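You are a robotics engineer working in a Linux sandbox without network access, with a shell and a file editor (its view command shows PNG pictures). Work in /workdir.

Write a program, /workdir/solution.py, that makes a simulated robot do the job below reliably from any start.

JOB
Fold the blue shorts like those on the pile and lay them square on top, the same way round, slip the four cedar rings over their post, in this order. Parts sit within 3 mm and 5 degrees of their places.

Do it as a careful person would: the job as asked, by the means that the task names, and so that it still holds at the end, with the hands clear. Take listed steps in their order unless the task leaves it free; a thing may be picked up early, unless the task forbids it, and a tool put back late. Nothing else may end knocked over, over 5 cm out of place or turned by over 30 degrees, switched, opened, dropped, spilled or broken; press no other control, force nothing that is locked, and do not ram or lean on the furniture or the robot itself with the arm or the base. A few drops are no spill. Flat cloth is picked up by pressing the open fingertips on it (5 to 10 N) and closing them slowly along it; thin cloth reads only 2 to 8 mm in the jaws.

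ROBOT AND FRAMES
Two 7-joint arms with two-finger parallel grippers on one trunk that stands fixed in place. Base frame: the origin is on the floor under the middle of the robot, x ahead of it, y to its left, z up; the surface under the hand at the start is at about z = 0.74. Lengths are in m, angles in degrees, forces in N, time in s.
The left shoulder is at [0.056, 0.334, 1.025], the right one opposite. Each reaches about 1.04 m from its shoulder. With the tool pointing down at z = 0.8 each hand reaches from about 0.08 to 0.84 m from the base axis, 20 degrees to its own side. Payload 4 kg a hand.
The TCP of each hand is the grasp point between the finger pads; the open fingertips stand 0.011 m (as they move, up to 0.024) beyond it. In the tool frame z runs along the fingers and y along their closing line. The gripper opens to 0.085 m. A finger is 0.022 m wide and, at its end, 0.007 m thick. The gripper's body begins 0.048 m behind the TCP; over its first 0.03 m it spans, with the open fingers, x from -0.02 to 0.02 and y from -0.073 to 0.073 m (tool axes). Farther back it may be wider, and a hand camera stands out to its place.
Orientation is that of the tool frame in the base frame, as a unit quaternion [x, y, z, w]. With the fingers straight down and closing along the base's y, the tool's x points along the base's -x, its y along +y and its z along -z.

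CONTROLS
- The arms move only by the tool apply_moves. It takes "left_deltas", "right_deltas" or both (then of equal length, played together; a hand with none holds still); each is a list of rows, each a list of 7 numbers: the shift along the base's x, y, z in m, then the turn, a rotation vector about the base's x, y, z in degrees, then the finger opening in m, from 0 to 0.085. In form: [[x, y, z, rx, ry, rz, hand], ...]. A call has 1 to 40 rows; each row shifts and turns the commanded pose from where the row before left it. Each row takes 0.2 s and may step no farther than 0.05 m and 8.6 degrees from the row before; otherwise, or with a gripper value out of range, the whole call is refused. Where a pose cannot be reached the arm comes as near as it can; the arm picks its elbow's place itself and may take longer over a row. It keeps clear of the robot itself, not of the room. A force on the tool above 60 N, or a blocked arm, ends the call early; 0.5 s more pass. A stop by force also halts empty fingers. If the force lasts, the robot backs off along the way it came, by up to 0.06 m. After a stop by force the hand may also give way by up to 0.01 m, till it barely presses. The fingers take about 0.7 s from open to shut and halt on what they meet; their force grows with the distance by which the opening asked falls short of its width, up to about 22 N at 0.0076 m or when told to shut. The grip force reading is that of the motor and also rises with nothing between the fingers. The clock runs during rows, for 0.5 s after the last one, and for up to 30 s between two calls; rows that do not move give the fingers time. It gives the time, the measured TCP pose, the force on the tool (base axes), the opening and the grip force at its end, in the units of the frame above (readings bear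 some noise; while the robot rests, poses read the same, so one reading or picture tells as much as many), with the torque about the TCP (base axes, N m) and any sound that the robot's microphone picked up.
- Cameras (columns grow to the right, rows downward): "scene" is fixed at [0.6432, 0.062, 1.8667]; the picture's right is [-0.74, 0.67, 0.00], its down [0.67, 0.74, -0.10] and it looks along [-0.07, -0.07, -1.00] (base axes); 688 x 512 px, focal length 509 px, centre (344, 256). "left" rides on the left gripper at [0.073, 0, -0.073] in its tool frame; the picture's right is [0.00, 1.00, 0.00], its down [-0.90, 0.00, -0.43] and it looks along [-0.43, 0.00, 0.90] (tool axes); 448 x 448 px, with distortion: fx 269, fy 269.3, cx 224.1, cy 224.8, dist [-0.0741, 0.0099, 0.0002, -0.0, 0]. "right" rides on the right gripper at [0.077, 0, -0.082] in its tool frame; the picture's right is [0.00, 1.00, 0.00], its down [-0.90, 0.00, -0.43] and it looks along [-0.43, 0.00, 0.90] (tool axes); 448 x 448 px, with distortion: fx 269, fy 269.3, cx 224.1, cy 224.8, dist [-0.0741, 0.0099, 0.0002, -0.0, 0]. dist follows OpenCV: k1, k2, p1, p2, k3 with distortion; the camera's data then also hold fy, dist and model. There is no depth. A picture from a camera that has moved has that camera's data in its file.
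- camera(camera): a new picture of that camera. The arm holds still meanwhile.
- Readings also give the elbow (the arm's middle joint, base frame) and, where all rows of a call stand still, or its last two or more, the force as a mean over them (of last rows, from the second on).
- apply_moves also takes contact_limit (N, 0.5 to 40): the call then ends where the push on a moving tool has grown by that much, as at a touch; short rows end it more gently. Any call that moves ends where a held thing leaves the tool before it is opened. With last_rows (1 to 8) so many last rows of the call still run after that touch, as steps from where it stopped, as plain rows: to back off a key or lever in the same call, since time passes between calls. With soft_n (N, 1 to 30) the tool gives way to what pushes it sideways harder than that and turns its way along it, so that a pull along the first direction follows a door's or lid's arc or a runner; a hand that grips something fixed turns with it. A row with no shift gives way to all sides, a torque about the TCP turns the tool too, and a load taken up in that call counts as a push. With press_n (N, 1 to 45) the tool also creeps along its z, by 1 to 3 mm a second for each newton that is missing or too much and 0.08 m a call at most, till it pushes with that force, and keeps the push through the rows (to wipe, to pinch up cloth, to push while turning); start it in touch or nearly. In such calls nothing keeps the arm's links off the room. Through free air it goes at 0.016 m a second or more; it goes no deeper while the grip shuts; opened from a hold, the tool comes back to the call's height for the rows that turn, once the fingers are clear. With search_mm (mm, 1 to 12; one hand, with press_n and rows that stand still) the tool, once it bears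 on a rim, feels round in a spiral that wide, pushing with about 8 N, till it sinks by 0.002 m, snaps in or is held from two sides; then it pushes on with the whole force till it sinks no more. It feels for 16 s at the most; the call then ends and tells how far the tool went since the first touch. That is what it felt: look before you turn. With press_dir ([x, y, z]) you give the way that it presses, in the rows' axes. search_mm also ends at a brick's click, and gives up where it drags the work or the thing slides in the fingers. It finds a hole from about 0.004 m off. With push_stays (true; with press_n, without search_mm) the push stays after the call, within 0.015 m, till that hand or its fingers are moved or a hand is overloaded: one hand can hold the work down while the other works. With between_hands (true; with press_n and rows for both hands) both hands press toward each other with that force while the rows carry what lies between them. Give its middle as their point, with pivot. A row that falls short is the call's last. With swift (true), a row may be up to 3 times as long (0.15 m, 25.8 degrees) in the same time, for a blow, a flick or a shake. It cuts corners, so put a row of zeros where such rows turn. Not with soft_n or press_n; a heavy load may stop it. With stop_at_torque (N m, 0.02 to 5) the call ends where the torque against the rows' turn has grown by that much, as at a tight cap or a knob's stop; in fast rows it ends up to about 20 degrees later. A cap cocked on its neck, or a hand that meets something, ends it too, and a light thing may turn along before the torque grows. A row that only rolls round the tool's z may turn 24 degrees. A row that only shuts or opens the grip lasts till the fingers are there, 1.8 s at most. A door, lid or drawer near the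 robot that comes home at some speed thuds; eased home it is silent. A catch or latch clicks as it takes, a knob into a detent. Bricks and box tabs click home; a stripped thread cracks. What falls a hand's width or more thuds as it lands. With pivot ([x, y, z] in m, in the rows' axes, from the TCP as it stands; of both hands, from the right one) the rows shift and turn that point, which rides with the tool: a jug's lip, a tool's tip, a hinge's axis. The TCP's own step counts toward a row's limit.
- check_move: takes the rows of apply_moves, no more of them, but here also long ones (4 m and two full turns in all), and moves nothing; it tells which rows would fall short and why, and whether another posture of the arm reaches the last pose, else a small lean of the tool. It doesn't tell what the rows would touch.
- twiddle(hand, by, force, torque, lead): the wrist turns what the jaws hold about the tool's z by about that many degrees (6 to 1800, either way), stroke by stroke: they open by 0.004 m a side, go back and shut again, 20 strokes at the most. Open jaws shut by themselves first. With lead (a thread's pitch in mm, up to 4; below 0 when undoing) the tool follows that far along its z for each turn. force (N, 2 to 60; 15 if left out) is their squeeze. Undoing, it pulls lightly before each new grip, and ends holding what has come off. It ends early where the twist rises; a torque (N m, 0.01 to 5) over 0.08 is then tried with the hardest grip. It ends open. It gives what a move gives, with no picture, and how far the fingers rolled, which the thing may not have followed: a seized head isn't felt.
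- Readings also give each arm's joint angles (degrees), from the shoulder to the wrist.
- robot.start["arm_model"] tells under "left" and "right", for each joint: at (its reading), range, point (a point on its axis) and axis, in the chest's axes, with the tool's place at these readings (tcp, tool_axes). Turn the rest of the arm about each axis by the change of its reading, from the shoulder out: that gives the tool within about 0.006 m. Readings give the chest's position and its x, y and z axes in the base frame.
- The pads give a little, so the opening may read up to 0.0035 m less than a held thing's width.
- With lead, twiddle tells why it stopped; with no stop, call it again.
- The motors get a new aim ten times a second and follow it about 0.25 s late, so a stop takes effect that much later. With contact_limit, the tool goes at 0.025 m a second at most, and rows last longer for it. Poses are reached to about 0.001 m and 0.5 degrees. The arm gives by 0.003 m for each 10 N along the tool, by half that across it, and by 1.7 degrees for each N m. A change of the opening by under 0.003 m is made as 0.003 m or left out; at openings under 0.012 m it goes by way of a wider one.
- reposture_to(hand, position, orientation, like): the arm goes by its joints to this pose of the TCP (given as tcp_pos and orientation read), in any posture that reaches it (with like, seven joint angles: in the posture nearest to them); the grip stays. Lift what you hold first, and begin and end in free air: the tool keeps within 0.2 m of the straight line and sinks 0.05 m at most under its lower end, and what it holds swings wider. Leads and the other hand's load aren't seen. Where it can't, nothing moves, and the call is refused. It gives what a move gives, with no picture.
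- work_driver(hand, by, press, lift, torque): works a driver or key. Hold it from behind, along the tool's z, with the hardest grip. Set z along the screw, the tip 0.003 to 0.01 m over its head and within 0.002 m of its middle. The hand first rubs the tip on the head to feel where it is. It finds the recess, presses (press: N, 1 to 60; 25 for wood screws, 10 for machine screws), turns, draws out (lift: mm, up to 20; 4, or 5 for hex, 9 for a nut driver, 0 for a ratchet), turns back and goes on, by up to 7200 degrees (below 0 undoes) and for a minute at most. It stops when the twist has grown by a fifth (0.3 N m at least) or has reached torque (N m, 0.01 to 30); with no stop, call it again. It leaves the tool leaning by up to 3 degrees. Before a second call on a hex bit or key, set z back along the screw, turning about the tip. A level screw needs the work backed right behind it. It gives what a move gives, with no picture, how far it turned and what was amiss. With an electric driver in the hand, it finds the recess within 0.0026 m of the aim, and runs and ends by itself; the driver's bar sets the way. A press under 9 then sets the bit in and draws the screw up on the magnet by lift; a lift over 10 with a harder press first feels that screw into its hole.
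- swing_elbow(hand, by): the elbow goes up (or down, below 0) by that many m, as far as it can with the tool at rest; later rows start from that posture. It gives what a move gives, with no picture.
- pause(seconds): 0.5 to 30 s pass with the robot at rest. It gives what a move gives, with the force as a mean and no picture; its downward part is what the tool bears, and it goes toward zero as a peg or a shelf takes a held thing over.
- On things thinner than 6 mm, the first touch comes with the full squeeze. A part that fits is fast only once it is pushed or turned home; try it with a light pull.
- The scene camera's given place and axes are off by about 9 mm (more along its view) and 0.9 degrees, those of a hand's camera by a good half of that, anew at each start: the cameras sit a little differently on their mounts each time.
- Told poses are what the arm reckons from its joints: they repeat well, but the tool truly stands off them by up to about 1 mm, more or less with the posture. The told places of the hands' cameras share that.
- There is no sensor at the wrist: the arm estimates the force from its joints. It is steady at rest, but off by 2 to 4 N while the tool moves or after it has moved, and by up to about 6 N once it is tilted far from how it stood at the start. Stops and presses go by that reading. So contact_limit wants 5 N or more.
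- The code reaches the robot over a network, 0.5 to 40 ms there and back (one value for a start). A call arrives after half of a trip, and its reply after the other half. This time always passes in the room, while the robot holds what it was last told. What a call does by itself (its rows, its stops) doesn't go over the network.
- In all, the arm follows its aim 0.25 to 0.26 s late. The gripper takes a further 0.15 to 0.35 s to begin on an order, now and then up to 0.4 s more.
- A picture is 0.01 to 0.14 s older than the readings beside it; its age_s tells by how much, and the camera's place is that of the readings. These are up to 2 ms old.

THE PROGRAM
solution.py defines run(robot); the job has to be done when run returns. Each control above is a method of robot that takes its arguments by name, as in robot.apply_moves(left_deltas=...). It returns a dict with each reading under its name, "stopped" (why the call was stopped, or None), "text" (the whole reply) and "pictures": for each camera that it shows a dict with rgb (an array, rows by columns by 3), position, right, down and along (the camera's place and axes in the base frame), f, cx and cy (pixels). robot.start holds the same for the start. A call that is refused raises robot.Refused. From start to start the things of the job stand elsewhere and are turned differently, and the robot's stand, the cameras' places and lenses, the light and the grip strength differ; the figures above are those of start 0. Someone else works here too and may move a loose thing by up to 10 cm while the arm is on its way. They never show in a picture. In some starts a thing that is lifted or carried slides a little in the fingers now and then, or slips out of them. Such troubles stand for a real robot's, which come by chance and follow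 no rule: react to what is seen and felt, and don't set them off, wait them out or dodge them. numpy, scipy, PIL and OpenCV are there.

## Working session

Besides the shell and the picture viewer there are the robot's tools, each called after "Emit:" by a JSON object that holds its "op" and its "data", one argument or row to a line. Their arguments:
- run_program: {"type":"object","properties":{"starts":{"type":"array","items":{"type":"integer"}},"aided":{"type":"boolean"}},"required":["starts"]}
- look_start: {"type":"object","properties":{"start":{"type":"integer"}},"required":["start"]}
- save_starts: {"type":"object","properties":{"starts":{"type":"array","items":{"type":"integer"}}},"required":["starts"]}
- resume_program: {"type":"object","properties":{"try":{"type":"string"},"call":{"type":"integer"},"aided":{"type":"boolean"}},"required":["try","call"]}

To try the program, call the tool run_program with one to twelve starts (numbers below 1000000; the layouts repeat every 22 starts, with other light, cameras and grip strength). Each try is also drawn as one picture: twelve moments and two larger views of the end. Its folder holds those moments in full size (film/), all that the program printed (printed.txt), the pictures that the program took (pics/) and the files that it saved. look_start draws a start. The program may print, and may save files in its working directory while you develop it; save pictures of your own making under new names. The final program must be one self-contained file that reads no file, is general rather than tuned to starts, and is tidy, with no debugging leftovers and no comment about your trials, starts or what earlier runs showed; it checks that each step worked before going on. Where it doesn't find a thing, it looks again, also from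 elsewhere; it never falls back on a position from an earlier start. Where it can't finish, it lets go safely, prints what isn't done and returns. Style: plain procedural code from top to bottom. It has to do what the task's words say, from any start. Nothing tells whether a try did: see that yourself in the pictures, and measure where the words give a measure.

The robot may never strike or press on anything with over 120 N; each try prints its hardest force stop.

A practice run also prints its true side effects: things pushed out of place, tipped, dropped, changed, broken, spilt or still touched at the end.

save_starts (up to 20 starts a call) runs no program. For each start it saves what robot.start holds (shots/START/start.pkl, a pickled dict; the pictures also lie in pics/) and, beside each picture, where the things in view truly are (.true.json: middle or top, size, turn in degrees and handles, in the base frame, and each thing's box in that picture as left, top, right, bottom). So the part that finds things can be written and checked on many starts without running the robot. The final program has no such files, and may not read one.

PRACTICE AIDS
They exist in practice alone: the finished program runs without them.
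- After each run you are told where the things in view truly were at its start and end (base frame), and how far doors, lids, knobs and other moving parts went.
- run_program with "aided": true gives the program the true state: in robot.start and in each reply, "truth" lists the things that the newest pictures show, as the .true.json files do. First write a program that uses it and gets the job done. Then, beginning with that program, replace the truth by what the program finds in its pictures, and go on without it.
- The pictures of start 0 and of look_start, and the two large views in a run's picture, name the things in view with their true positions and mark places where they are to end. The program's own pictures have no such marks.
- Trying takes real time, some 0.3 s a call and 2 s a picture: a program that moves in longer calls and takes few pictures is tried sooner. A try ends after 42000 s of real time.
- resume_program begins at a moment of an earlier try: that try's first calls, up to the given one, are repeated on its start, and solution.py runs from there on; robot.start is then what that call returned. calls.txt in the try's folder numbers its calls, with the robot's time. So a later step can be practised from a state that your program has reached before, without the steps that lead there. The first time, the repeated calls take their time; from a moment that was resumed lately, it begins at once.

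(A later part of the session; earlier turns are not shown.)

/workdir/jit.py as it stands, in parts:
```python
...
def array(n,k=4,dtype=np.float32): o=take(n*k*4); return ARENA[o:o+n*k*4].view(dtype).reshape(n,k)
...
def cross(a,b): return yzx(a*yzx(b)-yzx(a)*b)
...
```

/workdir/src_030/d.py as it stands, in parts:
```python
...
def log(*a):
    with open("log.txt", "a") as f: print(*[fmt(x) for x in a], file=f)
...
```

View /workdir/v/a.png

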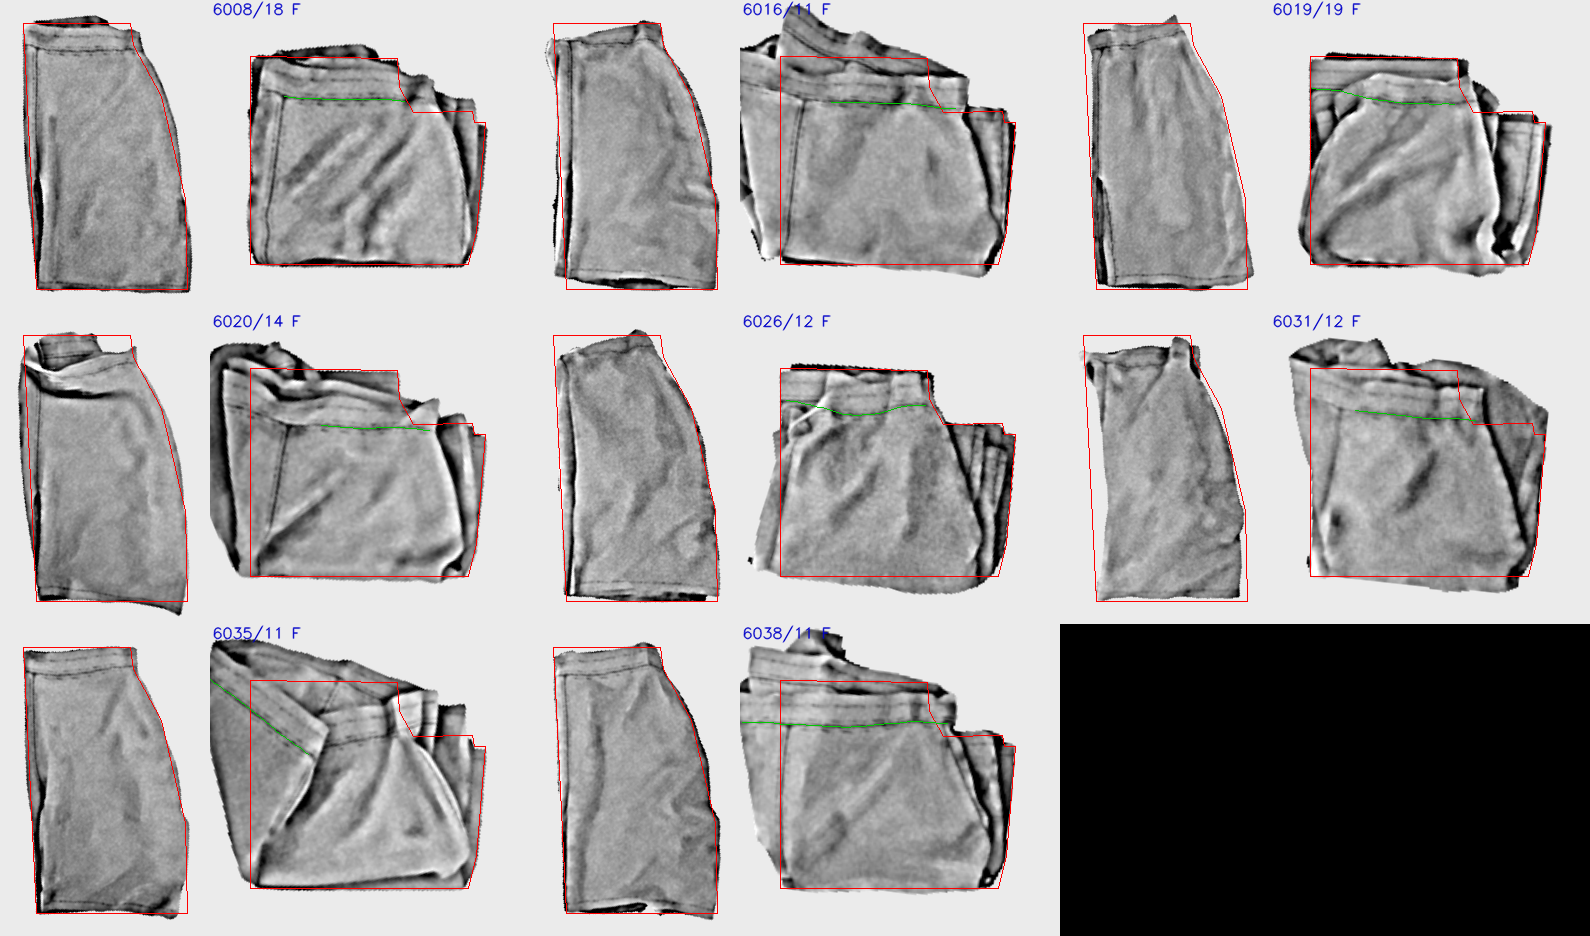

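```bash
cd /workdir; for s in 6016 6038 6026 6031 6035 6020 6008 6019; do echo == $s; grep -A14 "^> stack" runs/030_start$s/log.txt | grep -v "^> smooth" | cut -c1-230 | head -11; done
```

```text
== 6016
> stack real=2169 <view> [0.576, -0.128, 0.74] [0.69, 0.724, 0.0] 0.004
   move t=401.9 real=2205 l:[0.589, -0.131, 0.765] lean7 F[-0.4, -1.6, -1.0] g0.0605 r:[0.77, -0.3, 0.755] lean8 F[-1.4, -2.8, 2.7] g0.0855 
   move t=408.7 real=2382 l:[0.603, -0.145, 0.766] lean13 F[0.1, 1.3, 2.2] g0.0032 r:[0.748, -0.281, 0.766] lean14 F[-4.2, -2.1, 7.8] g0.0045 
< grip True
> lay real=2382 right [0, [0.326, -0.609, 0.74], [-0.986, -0.167, -0.0]] 0.189 {'left': 0.244, 'right': 0.244}
   move t=415.4 real=2548 l:[0.311, -0.505, 0.807] lean33 F[2.1, -1.7, -0.5] g0.0027 r:[0.33, -0.709, 0.8] lean47 F[0.6, -2.8, 3.5] g0.0045 
   move t=417.0 real=2600 l:[0.308, -0.452, 0.898] lean33 F[1.2, -2.3, -1.8] g0.0848 r:[0.3, -0.763, 0.898] lean47 F[-1.2, -2.3, 0.6] g0.0853 
< lay True
< stack True
   move t=427.4 real=2631 r:[0.355, -0.692, 0.859] lean0 F[-1.6, -2.7, 1.1] g0.0132 
   MOVE! t=430.8 real=2679 r:[0.356, -0.693, 0.801] lean0 F[-2.2, -2.5, 2.6] g0.0132 ["stopped in row 2 (right hand): the force on the tool changed by as much as was asked; the commanded pose now lies on the row's line, as far alo
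== 6038
> stack real=2408 <view> [0.551, -0.173, 0.74] [0.621, 0.784, 0.0] 0.004
   move t=419.9 real=2444 l:[0.568, -0.177, 0.765] lean7 F[0.0, 0.7, 0.3] g0.0605 r:[0.757, -0.326, 0.754] lean5 F[1.6, -2.6, 2.6] g0.085 
   move t=426.6 real=2644 l:[0.582, -0.19, 0.767] lean14 F[-0.3, 0.5, 3.5] g0.0031 r:[0.734, -0.308, 0.766] lean13 F[-0.1, -0.9, 5.6] g0.0117 
< grip True
> lay real=2644 right [0, [0.325, -0.599, 0.74], [-0.991, -0.133, -0.0]] 0.183 {'left': 0.244, 'right': 0.244}
   move t=433.3 real=2811 l:[0.315, -0.496, 0.808] lean32 F[0.6, 0.6, 0.1] g0.0031 r:[0.325, -0.695, 0.8] lean47 F[4.7, -1.0, 9.5] g0.0035 
   move t=434.9 real=2850 l:[0.312, -0.443, 0.896] lean33 F[-2.0, 0.8, -0.9] g0.085 r:[0.292, -0.749, 0.898] lean46 F[0.6, -0.5, 2.7] g0.085 
< lay True
< stack True
   move t=446.1 real=2874 r:[0.352, -0.69, 0.86] lean0 F[0.6, -1.6, 1.2] g0.0133 
   MOVE! t=449.4 real=2924 r:[0.353, -0.689, 0.801] lean0 F[-0.6, 0.2, 4.1] g0.0133 ["stopped in row 2 (right hand): the force on the tool changed by as much as was asked; the commanded pose now lies on the row's line, as far alon
== 6026
> stack real=2451 <view> [0.558, -0.159, 0.74] [0.601, 0.799, 0.0] 0.004
   move t=448.5 real=2491 l:[0.575, -0.165, 0.766] lean7 F[2.7, -0.2, 0.0] g0.06 r:[0.765, -0.305, 0.755] lean6 F[-2.5, 0.4, 5.1] g0.0852 
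   move t=452.5 real=2612 l:[0.594, -0.178, 0.768] lean13 F[4.5, 1.0, 4.4] g0.0036 r:[0.74, -0.287, 0.767] lean14 F[-2.8, 0.0, 7.1] g0.0095 
< grip True
> lay real=2612 right [0, [0.34, -0.619, 0.74], [-0.953, -0.303, -0.0]] 0.174 {'left': 0.244, 'right': 0.244}
   move t=459.2 real=2795 l:[0.313, -0.523, 0.807] lean38 F[6.6, -0.5, 2.5] g0.0032 r:[0.357, -0.709, 0.804] lean47 F[4.9, 2.1, 11.5] g0.0068 
   move t=460.7 real=2843 l:[0.301, -0.466, 0.895] lean38 F[2.1, 1.7, -0.8] g0.0848 r:[0.332, -0.767, 0.894] lean46 F[-0.5, -2.1, -0.4] g0.0852 
< lay True
< stack True
   move t=470.8 real=2867 r:[0.383, -0.704, 0.86] lean0 F[-2.2, 1.5, -0.9] g0.0128 
   MOVE! t=473.9 real=2926 r:[0.382, -0.704, 0.805] lean0 F[-1.9, 0.7, 2.1] g0.0128 ["stopped in row 2 (right hand): the force on the tool changed by as much as was asked; the commanded pose now lies on the row's line, as far alon
== 6031
> stack real=2394 <view> [0.591, -0.125, 0.74] [0.738, 0.674, 0.0] 0.004
   move t=434.1 real=2427 l:[0.626, -0.154, 0.766] lean7 F[2.3, 0.6, 1.4] g0.06 r:[0.763, -0.302, 0.755] lean5 F[-1.3, -0.5, 4.2] g0.0853 
   move t=440.8 real=2627 l:[0.64, -0.171, 0.769] lean13 F[1.3, 0.4, 7.3] g0.0032 r:[0.741, -0.278, 0.767] lean13 F[0.6, -0.9, 7.3] g0.0075 
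< grip True
> lay real=2627 right [0, [0.31, -0.604, 0.74], [-0.994, -0.109, -0.0]] 0.139 {'left': 0.244, 'right': 0.244}
   move t=447.4 real=2805 l:[0.303, -0.522, 0.805] lean36 F[5.7, 0.2, 3.4] g0.0029 r:[0.306, -0.68, 0.803] lean47 F[3.5, -1.3, 13.6] g0.0049 
   move t=449.1 real=2855 l:[0.3, -0.466, 0.897] lean36 F[1.8, -0.6, 1.2] g0.0853 r:[0.271, -0.732, 0.895] lean46 F[-2.5, 0.3, 0.7] g0.0847 
< lay True
< stack True
   move t=459.5 real=2878 r:[0.333, -0.677, 0.86] lean0 F[-0.4, 2.6, 0.6] g0.0136 
   MOVE! t=462.7 real=2931 r:[0.333, -0.677, 0.804] lean0 F[0.4, 1.6, 4.0] g0.0136 ["stopped in row 2 (right hand): the force on the tool changed by as much as was asked; the commanded pose now lies on the row's line, as far along
== 6035
> stack real=2343 <view> [0.58, 0.627, 0.74] [0.521, -0.853, -0.0] 0.004
   move t=418.4 real=2383 l:[0.572, 0.615, 0.762] lean6 F[-1.8, -0.9, 7.0] g0.0609 r:[0.363, 0.49, 0.759] lean45 F[1.4, -1.0, 4.6] g0.0853 
   move t=422.4 real=2500 l:[0.555, 0.605, 0.766] lean13 F[-1.8, 1.3, 10.4] g0.0027 r:[0.395, 0.495, 0.769] lean46 F[2.9, 0.0, 8.0] g0.0109 
< grip True
> lay real=2500 right [0, [0.74, 0.262, 0.74], [-0.933, 0.36, 0.0]] 0.185 {'left': 0.244, 'right': 0.244}
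   move t=431.2 real=2738 l:[0.761, 0.356, 0.802] lean47 F[0.9, -0.3, 7.5] g0.0024 r:[0.691, 0.176, 0.805] lean47 F[3.3, 2.1, 2.7] g0.0044 
   move t=433.4 real=2789 l:[0.742, 0.404, 0.895] lean46 F[-0.2, 0.7, 1.5] g0.0853 r:[0.64, 0.144, 0.9] lean47 F[2.9, 3.3, 1.3] g0.0853 
< lay True
< stack True
   move t=445.2 real=2811 l:[0.719, 0.168, 0.86] lean0 F[-1.4, 0.4, 2.3] g0.0133 
   MOVE! t=448.5 real=2889 l:[0.721, 0.168, 0.805] lean0 F[-3.2, 0.0, 4.8] g0.0133 ["stopped in row 2 (left hand): the force on the tool changed by as much as was asked; the commanded pose now lies on the row's line, as far along 
== 6020
> stack real=2981 <view> [0.68, 0.543, 0.74] [0.451, -0.893, -0.0] 0.004
   move t=513.8 real=3021 l:[0.679, 0.536, 0.762] lean6 F[-0.8, -0.3, 4.4] g0.0608 r:[0.448, 0.424, 0.759] lean37 F[0.9, -2.3, 1.9] g0.0852 
   move t=516.3 real=3091 l:[0.662, 0.527, 0.767] lean13 F[0.8, -0.3, 7.3] g0.0068 r:[0.479, 0.428, 0.767] lean38 F[0.5, -2.6, 4.0] g0.0088 
< grip True
> lay real=3091 right [0, [0.754, 0.193, 0.74], [-0.927, 0.375, 0.0]] 0.198 {'left': 0.244, 'right': 0.244}
   move t=524.9 real=3339 l:[0.78, 0.292, 0.802] lean47 F[1.8, -1.5, 6.1] g0.0036 r:[0.702, 0.102, 0.808] lean47 F[0.6, -0.4, 3.5] g0.008 
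   move t=526.5 real=3385 l:[0.76, 0.342, 0.895] lean47 F[-1.4, 0.8, 0.0] g0.0848 r:[0.653, 0.072, 0.9] lean47 F[-1.6, 0.8, 2.3] g0.0852 
< lay True
< stack True
   move t=538.3 real=3413 l:[0.734, 0.102, 0.86] lean0 F[1.1, 1.1, 1.3] g0.0136 
   MOVE! t=541.6 real=3492 l:[0.735, 0.102, 0.802] lean0 F[0.0, 1.9, 2.1] g0.0136 ["stopped in row 2 (left hand): the force on the tool changed by as much as was asked; the commanded pose now lies on the row's line, as far along a
== 6008
> stack real=5822 <view> [0.682, 0.581, 0.74] [0.406, -0.914, -0.0] 0.004
   move t=710.5 real=5859 l:[0.675, 0.572, 0.762] lean6 F[0.3, -0.7, 3.3] g0.0608 r:[0.444, 0.48, 0.76] lean40 F[2.8, 0.8, 4.2] g0.0853 
   move t=716.8 real=6051 l:[0.658, 0.563, 0.767] lean13 F[0.8, -2.3, 5.9] g0.004 r:[0.474, 0.475, 0.768] lean42 F[2.2, 0.2, 6.0] g0.0076 
< grip True
> lay real=6051 right [0, [0.773, 0.272, 0.74], [-0.88, 0.475, 0.0]] 0.192 {'left': 0.244, 'right': 0.244}
   move t=724.5 real=6285 l:[0.809, 0.365, 0.804] lean47 F[4.0, -5.6, 2.9] g0.0036 r:[0.714, 0.189, 0.808] lean47 F[1.7, 1.6, 4.3] g0.0064 
   move t=726.1 real=6318 l:[0.793, 0.415, 0.893] lean46 F[-0.6, -2.6, -1.9] g0.0848 r:[0.66, 0.164, 0.898] lean47 F[1.9, 2.0, 2.3] g0.0853 
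< lay True
< stack True
   move t=736.1 real=6337 l:[0.74, 0.181, 0.859] lean0 F[1.3, -2.2, -0.2] g0.0128 
   MOVE! t=739.3 real=6389 l:[0.742, 0.181, 0.809] lean0 F[0.7, -1.5, 1.8] g0.0128 ["stopped in row 2 (left hand): the force on the tool changed by as much as was asked; the commanded pose now lies on the row's line, as far along 
== 6019
> stack real=5501 <view> [0.642, 0.58, 0.74] [0.465, -0.885, -0.0] 0.004
   move t=705.9 real=5542 l:[0.626, 0.565, 0.762] lean6 F[-0.9, 1.2, 4.6] g0.0605 r:[0.424, 0.461, 0.759] lean44 F[0.6, 1.2, 2.8] g0.0851 
   move t=709.2 real=5624 l:[0.609, 0.555, 0.767] lean13 F[0.5, -0.9, 7.5] g0.0073 r:[0.457, 0.466, 0.769] lean46 F[1.0, 3.0, 6.7] g0.0073 
< grip True
> lay real=5624 right [0, [0.778, 0.257, 0.74], [-0.802, 0.597, 0.0]] 0.166 {'left': 0.244, 'right': 0.244}
   move t=717.5 real=5881 l:[0.821, 0.331, 0.806] lean47 F[8.3, -2.2, 4.8] g0.0036 r:[0.712, 0.193, 0.81] lean48 F[1.6, -0.9, 0.2] g0.0067 
   move t=719.5 real=5935 l:[0.813, 0.386, 0.892] lean46 F[3.8, 1.8, -1.6] g0.0851 r:[0.653, 0.173, 0.898] lean47 F[-0.4, -2.8, 0.2] g0.0851 
< lay True
< stack True
   move t=729.9 real=5988 l:[0.729, 0.166, 0.861] lean0 F[1.1, -0.5, 0.0] g0.0109 
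   MOVE! t=732.9 real=6072 l:[0.73, 0.164, 0.812] lean0 F[0.3, 1.9, 3.7] g0.0109 ["stopped in row 2 (left hand): the force on the tool changed by as much as was asked; the commanded pose now lies on the row's line, as far along as
```

```bash
cd /workdir; export OMP_NUM_THREADS=1; python nv.py 029 027 | cut -c1-130
```

```text
5012/9   T seen n/f/l/r [13 17  2 -1] bare [6 9 6 4] beyond 10 crease 0.013 band -14
5015/10  F seen n/f/l/r [13 15  2 -3] bare [7 6 6 4] beyond 12 crease 0.016 band -21
5015/21  F seen n/f/l/r [ 9 57 59  0] bare [7 6 7 4] beyond 56 crease 0.018 band -18
5017/11  T seen n/f/l/r [ 7 12  5 -1] bare [5 7 5 4] beyond 10 crease 0.010 band -9
5019/13  F seen n/f/l/r [29 13 17 14] bare [ 8 28 20  5] beyond 26 crease 0.019 band -26
5020/9   T seen n/f/l/r [15  6 12  0] bare [ 7 10  8  5] beyond 12 crease 0.013 band -15
5022/12  F seen n/f/l/r [29 43  5 30] bare [ 7 14  8  3] beyond 43 crease 0.027 band -2
5022/22  F seen n/f/l/r [29 35 48  6] bare [ 7 14  8  3] beyond 42 crease 0.052 band -29
5023/11  F seen n/f/l/r [18 -5 12  0] bare [4 2 6 4] beyond 15 crease 0.017 band -49
5024/10  F seen n/f/l/r [19  4  6 -1] bare [6 8 7 4] beyond 15 crease 0.019 band -25
5024/17  T seen n/f/l/r [ 9  4  7 -1] bare [6 9 7 5] beyond 6 crease 0.011 band 1
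5025/9   F seen n/f/l/r [25  5  4 13] bare [7 9 8 5] beyond 25 crease 0.021 band -28
5026/13  F seen n/f/l/r [ 4  5 43 -2] bare [ 5 27 14  4] beyond 35 crease 0.018 band -15
5027/9   F seen n/f/l/r [10 39 61 -1] bare [7 7 5 4] beyond 59 crease 0.016 band -23
5028/9   T seen n/f/l/r [ 7 13  5  0] bare [7 9 9 5] beyond 4 crease 0.016 band -20
5030/16  F seen n/f/l/r [10 -6 19  0] bare [6 1 4 4] beyond 15 crease 0.021 band -33
5031/9   T seen n/f/l/r [13  5  2  0] bare [7 8 7 5] beyond 6 crease 0.012 band -2
5032/8   T seen n/f/l/r [5 5 2 0] bare [7 9 7 5] beyond 0 crease 0.016 band -13
5033/9   T seen n/f/l/r [14  7  1 -1] bare [7 6 6 4] beyond 8 crease 0.012 band -15
5034/9   T seen n/f/l/r [12  3  0 -1] bare [6 6 5 4] beyond 6 crease 0.010 band -24
5035/16  F seen n/f/l/r [ 6 47 86 -2] bare [5 4 4 4] beyond 83 crease 0.014 band 3
```

View /workdir/v/a.png

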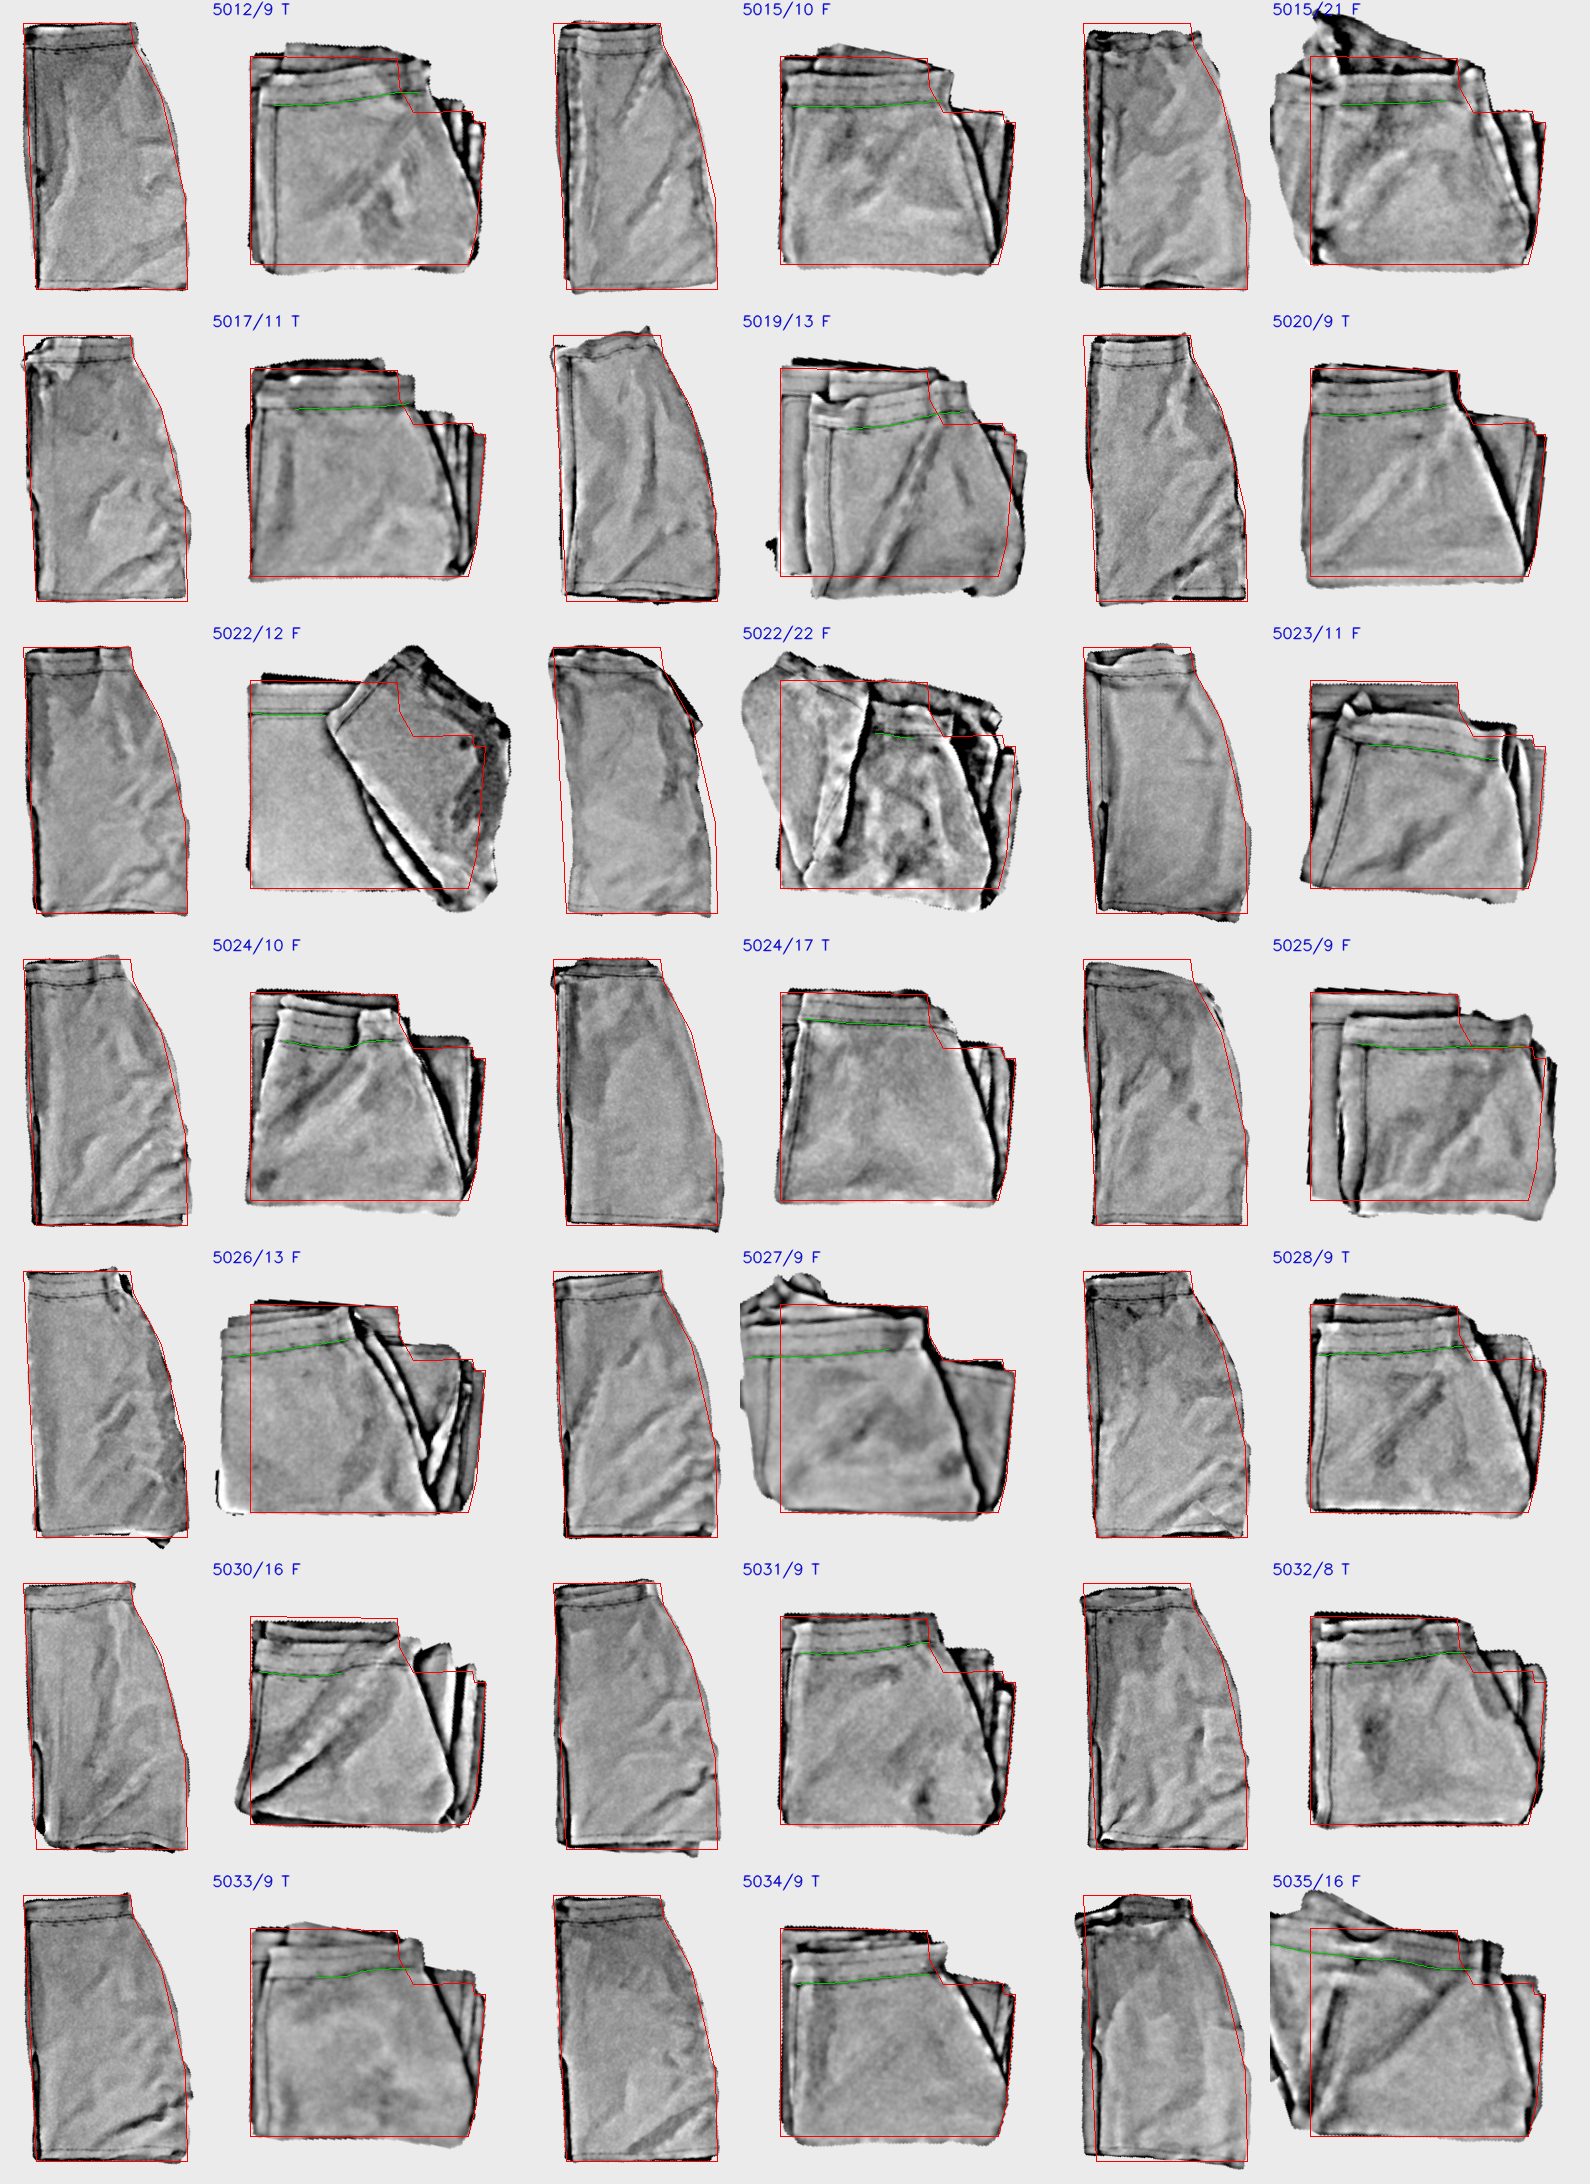

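```bash
cd /workdir; export OMP_NUM_THREADS=1; cat > tb.py <<'E'
import sys,re,glob,numpy as np
UP=np.array([0,0,1.])
for d in sorted(sum((glob.glob(f'runs/{a}*') for a in sys.argv[1:]),[])):
    try: L=open(d+'/log.txt').read().split('\n')
    except: continue
    for i,l in enumerate(L):
        if l.startswith('> stack'):
            o,a=[np.array(eval(x)) for x in re.findall(r'\[.*?\]',l)[:2]]
            V=[x for x in L[:i] if x.startswith('VIEW')][-2]; t=eval(V[V.index('{'):])
            if not t['own_corners']: continue
            C=np.array(t['own_corners']); loc=lambda p,o,a:np.round(1000*(p-o)@np.c_[a,-np.cross(UP,a)]).astype(int)
            c=loc(C,o,a); z=np.round((C[:,2]-.74)*1000).astype(int)
            g=[re.findall(r'g(0\.\d+)',x) for x in L[i+1:i+8] if ' l:' in x and ' r:' in x]
            rest=L[i:i+60]; N=next((x for x in rest if x.startswith('NEAT')),'')
            T=next((x for x in rest if x.startswith('TRUTH')),''); P=next((x for x in rest if x.startswith('PILEPOSE')),'')
            e=''
            if T and P and '{' in T:
                tt=eval(T[T.index('{'):]); po,pa=[np.array(eval(x)) for x in re.findall(r'\[.*?\]',P)]; e=loc(np.array(tt['own_corners']),po,pa)[:,1].tolist()
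            H=[x for x in L[:i] if x.startswith('> halve')][-1].split()[3]
            print(d[-4:],V.split()[1].rjust(2),N[5:6],H[0],'hem',c[:2,1].tolist(),c[:2,0].tolist(),z[:2].tolist(),'waist',c[2:,1].tolist(),z[2:].tolist(),'g',[[round(float(x)*1000,1) for x in y] for y in g[1:3]],'end',e)
E
python tb.py 026 027 029 030
```

```text
5012  7 T l hem [255, 282] [-218, -218] [5, 15] waist [197, 169] [9, 1] g [[6.7, 10.9], [2.4, 5.1]] end [252, 284, 219, 176]
5015  8 F l hem [254, 281] [-214, -210] [1, 8] waist [188, 172] [30, 6] g [[5.6, 10.1], [3.1, 7.6]] end [264, 287, 205, 180]
5015 19 F l hem [233, 280] [-223, -223] [3, 9] waist [203, 137] [17, 1] g [[4.5, 8.7], [3.9, 4.5]] end [22, 271, 201, 4]
5017  9 T l hem [272, 289] [-216, -214] [1, 14] waist [191, 152] [11, 5] g [[5.3, 6.5], [4.2, 4.9]] end [245, 269, 202, 162]
5019 11 F r hem [254, 278] [-226, -213] [1, 17] waist [160, 153] [12, 1] g [[18.7, 5.6], [3.6, 5.6]] end [270, 307, 230, 190]
5020  7 T l hem [273, 275] [-218, -210] [1, 22] waist [179, 183] [29, 11] g [[6.4, 8.0], [4.0, 6.0]] end [271, 270, 174, 175]
5022 10 F l hem [268, 289] [-221, -217] [2, 19] waist [189, 165] [25, 5] g [[8.4, 6.7], [0.0, 4.1]] end [274, 267, 338, 299]
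5022 20 F r hem [271, 143] [-225, -158] [6, 11] waist [148, 184] [5, 12] g [[7.2, 4.3], [4.8, 4.1]] end [281, 267, 1, 212]
5023  9 F l hem [272, 270] [-206, -228] [1, 22] waist [190, 152] [1, 7] g [[4.1, 9.2], [2.4, 6.1]] end [246, 244, 238, 191]
5024  8 F l hem [272, 299] [-223, -200] [1, 11] waist [162, 166] [24, 7] g [[5.5, 7.2], [3.2, 4.7]] end [270, 281, 178, 199]
5024 15 T l hem [292, 279] [-232, -203] [14, 1] waist [131, 181] [2, 1] g [[2.5, 6.1], [2.5, 5.1]] end [268, 249, 176, 202]
5025  7 F l hem [251, 280] [-221, -219] [1, 17] waist [216, 168] [5, 3] g [[6.4, 9.9], [3.2, 6.9]] end [287, 312, 260, 194]
5026 11 F r hem [261, 279] [-221, -202] [11, 9] waist [165, 176] [30, 22] g [[21.6, 7.6], [3.2, 7.1]] end [258, 267, 120, 131]
5027  7 F l hem [269, 280] [-224, -206] [2, 14] waist [191, 158] [10, 5] g [[7.3, 8.8], [3.2, 5.3]] end [-61, 286, 174, -2]
5028  7 T l hem [271, 267] [-221, -212] [1, 20] waist [173, 163] [28, 3] g [[6.4, 11.6], [2.4, 11.6]] end [266, 286, 189, 179]
5030 14 F l hem [266, 281] [-224, -219] [3, 12] waist [202, 170] [2, 3] g [[3.6, 6.8], [3.6, 6.0]] end [252, 282, 215, 167]
5031  7 T l hem [245, 287] [-234, -199] [2, 10] waist [178, 178] [20, 5] g [[6.1, 6.1], [3.6, 5.3]] end [263, 286, 192, 194]
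5032  6 T l hem [269, 278] [-218, -214] [4, 15] waist [192, 158] [18, 2] g [[5.8, 9.4], [3.2, 5.8]] end [259, 290, 198, 170]
5033  7 T l hem [268, 282] [-226, -207] [1, 13] waist [188, 162] [9, 4] g [[3.2, 6.5], [2.7, 5.1]] end [269, 286, 213, 197]
5034  7 T l hem [269, 289] [-223, -212] [1, 13] waist [198, 165] [5, 2] g [[4.8, 6.1], [3.5, 4.8]] end [278, 288, 205, 181]
5035 14 F l hem [282, 190] [-229, -220] [20, 2] waist [102, 193] [1, 10] g [[7.6, 4.0], [2.9, 4.0]] end [283, -11, -77, 232]
6008 16 F l hem [261, 281] [-204, -227] [1, 6] waist [211, 148] [10, 6] g [[4.0, 7.6], [3.6, 6.4]] end [237, 269, 234, 154]
6016  9 F r hem [258, 272] [-214, -222] [1, 7] waist [175, 107] [1, 6] g [[3.2, 4.5], [2.7, 4.5]] end [27, 278, 220, -18]
6019 17 F l hem [245, 288] [-208, -199] [2, 2] waist [145, 172] [14, 5] g [[7.3, 7.3], [3.6, 6.7]] end [219, 279, 182, 191]
6020 12 F l hem [256, 275] [-188, -240] [2, 14] waist [196, 124] [3, 15] g [[6.8, 8.8], [3.6, 8.0]] end [-50, 267, 236, 32]
6026 10 F r hem [260, 285] [-225, -206] [1, 12] waist [142, 133] [10, 5] g [[3.6, 9.5], [3.2, 6.8]] end [245, 275, 186, 160]
6031 10 F r hem [160, 263] [-196, -213] [11, 8] waist [172, 119] [11, 5] g [[3.2, 7.5], [2.9, 4.9]] end [296, 293, 210, 25]
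6035  9 F l hem [241, 266] [-221, -219] [10, 21] waist [194, 166] [14, 1] g [[2.7, 10.9], [2.4, 4.4]] end [-54, 267, 185, -39]
6038  9 F r hem [268, 276] [-224, -215] [2, 25] waist [175, 150] [14, 1] g [[3.1, 11.7], [3.1, 3.5]] end [71, 254, 197, -31]
```

```bash
cd /workdir; export OMP_NUM_THREADS=1; cat gs.py | head -40; python gs.py halve 030
```

```text
import sys,glob,re
for d in sorted(sum((glob.glob(f'runs/{a}*') for a in sys.argv[2:]),[])):
    L=open(d+'/log.txt').read().split('\n')
    for i,l in enumerate(L):
        if l.startswith('> '+sys.argv[1]):
            k=[x for x in L[:i] if x.startswith('VIEW')][-1].split()[1]; out=[]
            for x in L[i+1:]:
                if x.startswith('< '+sys.argv[1]): break
                g=re.findall(r'([lr]):\[(.*?)\] lean(\d+) F\[(.*?)\] g([\d.]+)',x)
                if len(g)==2:
                    g.sort(); out.append(('!' if 'MOVE!' in x else '')+' '.join(f"{h}{float(p.split(',')[2])*1000-740:.0f}/{le}°/F{float(F.split(',')[2]):.0f}/g{float(ga)*1000:.1f}" for h,p,le,F,ga in g))
            print(d.split('start')[-1],int(k)+1,' | '.join(out[:-1]))
6008 8 l15/10°/F2/g85.3 r18/54°/F5/g85.3 | l28/10°/F5/g5.2 r26/55°/F7/g2.0 | l164/14°/F-2/g4.8 r155/54°/F0/g2.0 | l168/19°/F-4/g4.8 r161/55°/F1/g2.0 | l31/0°/F1/g4.8 r60/59°/F1/g2.0
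6008 16 l15/10°/F2/g85.3 r18/54°/F4/g85.3 | l28/10°/F4/g4.8 r25/55°/F7/g4.0 | l163/14°/F-3/g4.0 r156/55°/F-0/g3.6 | l168/19°/F-3/g4.0 r162/55°/F0/g3.6 | l34/0°/F0/g4.0 r60/60°/F1/g3.6
6009 10 l17/44°/F3/g85.1 r13/0°/F5/g85.1 | l26/45°/F6/g3.2 r28/0°/F9/g3.6 | l158/45°/F-2/g3.2 r164/0°/F-0/g3.6 | !l162/47°/F-0/g3.2 r169/1°/F1/g3.6 | l33/21°/F2/g3.2 r32/0°/F5/g3.6
6013 9 l14/8°/F3/g85.2 r18/54°/F2/g85.2 | !l28/8°/F2/g4.4 r30/56°/F1/g2.0 | l28/8°/F5/g4.4 r28/55°/F6/g2.0 | l166/10°/F-0/g4.4 r152/55°/F-2/g2.0 | l168/15°/F0/g4.4 r162/55°/F-3/g2.0 | l34/0°/F1/g4.4 r61/60°/F-2/g1.5
6013 16 l13/0°/F3/g85.2 r18/50°/F2/g85.2 | l27/0°/F8/g4.1 r25/51°/F4/g8.3 | l164/0°/F-2/g4.1 r156/50°/F-3/g8.3 | !l170/0°/F-1/g4.1 r163/51°/F-2/g0.3 | l33/0°/F7/g4.1 r35/44°/F-1/g0.3
6016 9 l18/48°/F1/g85.3 r13/0°/F3/g85.3 | l26/49°/F3/g3.2 r27/0°/F5/g4.7 | l155/48°/F-5/g2.7 r164/0°/F-2/g4.7 | !l160/49°/F-3/g2.7 r166/1°/F-3/g4.7 | l36/9°/F4/g2.7 r32/0°/F-1/g4.7
6019 17 l13/0°/F4/g85.1 r17/44°/F4/g85.1 | l26/0°/F5/g5.3 r25/46°/F6/g5.3 | l166/0°/F-2/g3.6 r158/45°/F-0/g5.3 | !l168/0°/F-2/g3.6 r162/45°/F-0/g5.3 | l31/0°/F5/g3.6 r32/52°/F1/g5.3
6020 12 l14/8°/F4/g85.2 r17/54°/F4/g85.2 | l28/8°/F8/g4.0 r27/55°/F7/g4.8 | l162/12°/F-0/g4.0 r150/54°/F-2/g4.8 | !l165/13°/F-0/g4.0 r155/55°/F-1/g4.8 | l32/1°/F4/g3.6 r59/59°/F0/g4.4
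6026 10 l18/44°/F4/g85.2 r14/0°/F3/g85.2 | l27/46°/F6/g4.4 r27/0°/F6/g4.1 | l156/45°/F-2/g4.4 r164/0°/F-2/g4.1 | !l159/46°/F-1/g4.4 r167/0°/F-0/g4.1 | l35/5°/F4/g4.4 r32/0°/F0/g4.1
6030 8 l16/11°/F8/g85.2 r17/54°/F4/g85.2 | l29/10°/F12/g7.2 r24/55°/F5/g3.9 | l162/13°/F0/g7.2 r157/55°/F-2/g3.3 | !l167/19°/F1/g7.2 r164/55°/F-0/g3.6 | l33/0°/F3/g7.2 r58/60°/F-3/g3.3
6031 10 l17/52°/F3/g85.3 r14/0°/F4/g85.3 | !l25/53°/F2/g13.9 r28/1°/F3/g2.3 | l24/53°/F2/g3.5 r28/0°/F6/g2.3 | l158/52°/F-3/g3.5 r164/0°/F-1/g2.3 | !l162/53°/F-2/g3.5 r168/1°/F-3/g2.3 | l34/19°/F3/g3.2 r31/0°/F-0/g2.3
6031 18 l17/40°/F3/g85.3 r17/20°/F2/g85.3 | !l28/42°/F4/g4.1 r29/20°/F2/g13.6 | l27/41°/F4/g4.1 r28/20°/F5/g5.2 | l159/41°/F-3/g4.1 r165/24°/F-3/g4.9 | !l166/41°/F-0/g4.1 r164/31°/F2/g4.9 | l34/35°/F0/g4.1 r39/1°/F8/g4.1
6035 9 l14/6°/F2/g85.3 r17/54°/F6/g85.3 | !l28/6°/F3/g4.8 r28/55°/F5/g2.4 | l27/6°/F6/g4.8 r26/55°/F10/g2.4 | l166/10°/F1/g4.8 r153/55°/F2/g2.4 | l168/16°/F-0/g4.8 r163/55°/F2/g2.4 | l32/0°/F2/g3.7 r60/60°/F1/g2.0
6038 9 l16/46°/F2/g84.6 r13/0°/F2/g85.0 | l26/47°/F3/g5.1 r26/0°/F5/g3.5 | l158/47°/F-1/g2.3 r168/0°/F1/g3.5 | l164/47°/F-3/g2.3 r169/0°/F-2/g3.5 | l34/7°/F-1/g2.3 r33/0°/F2/g3.5
```

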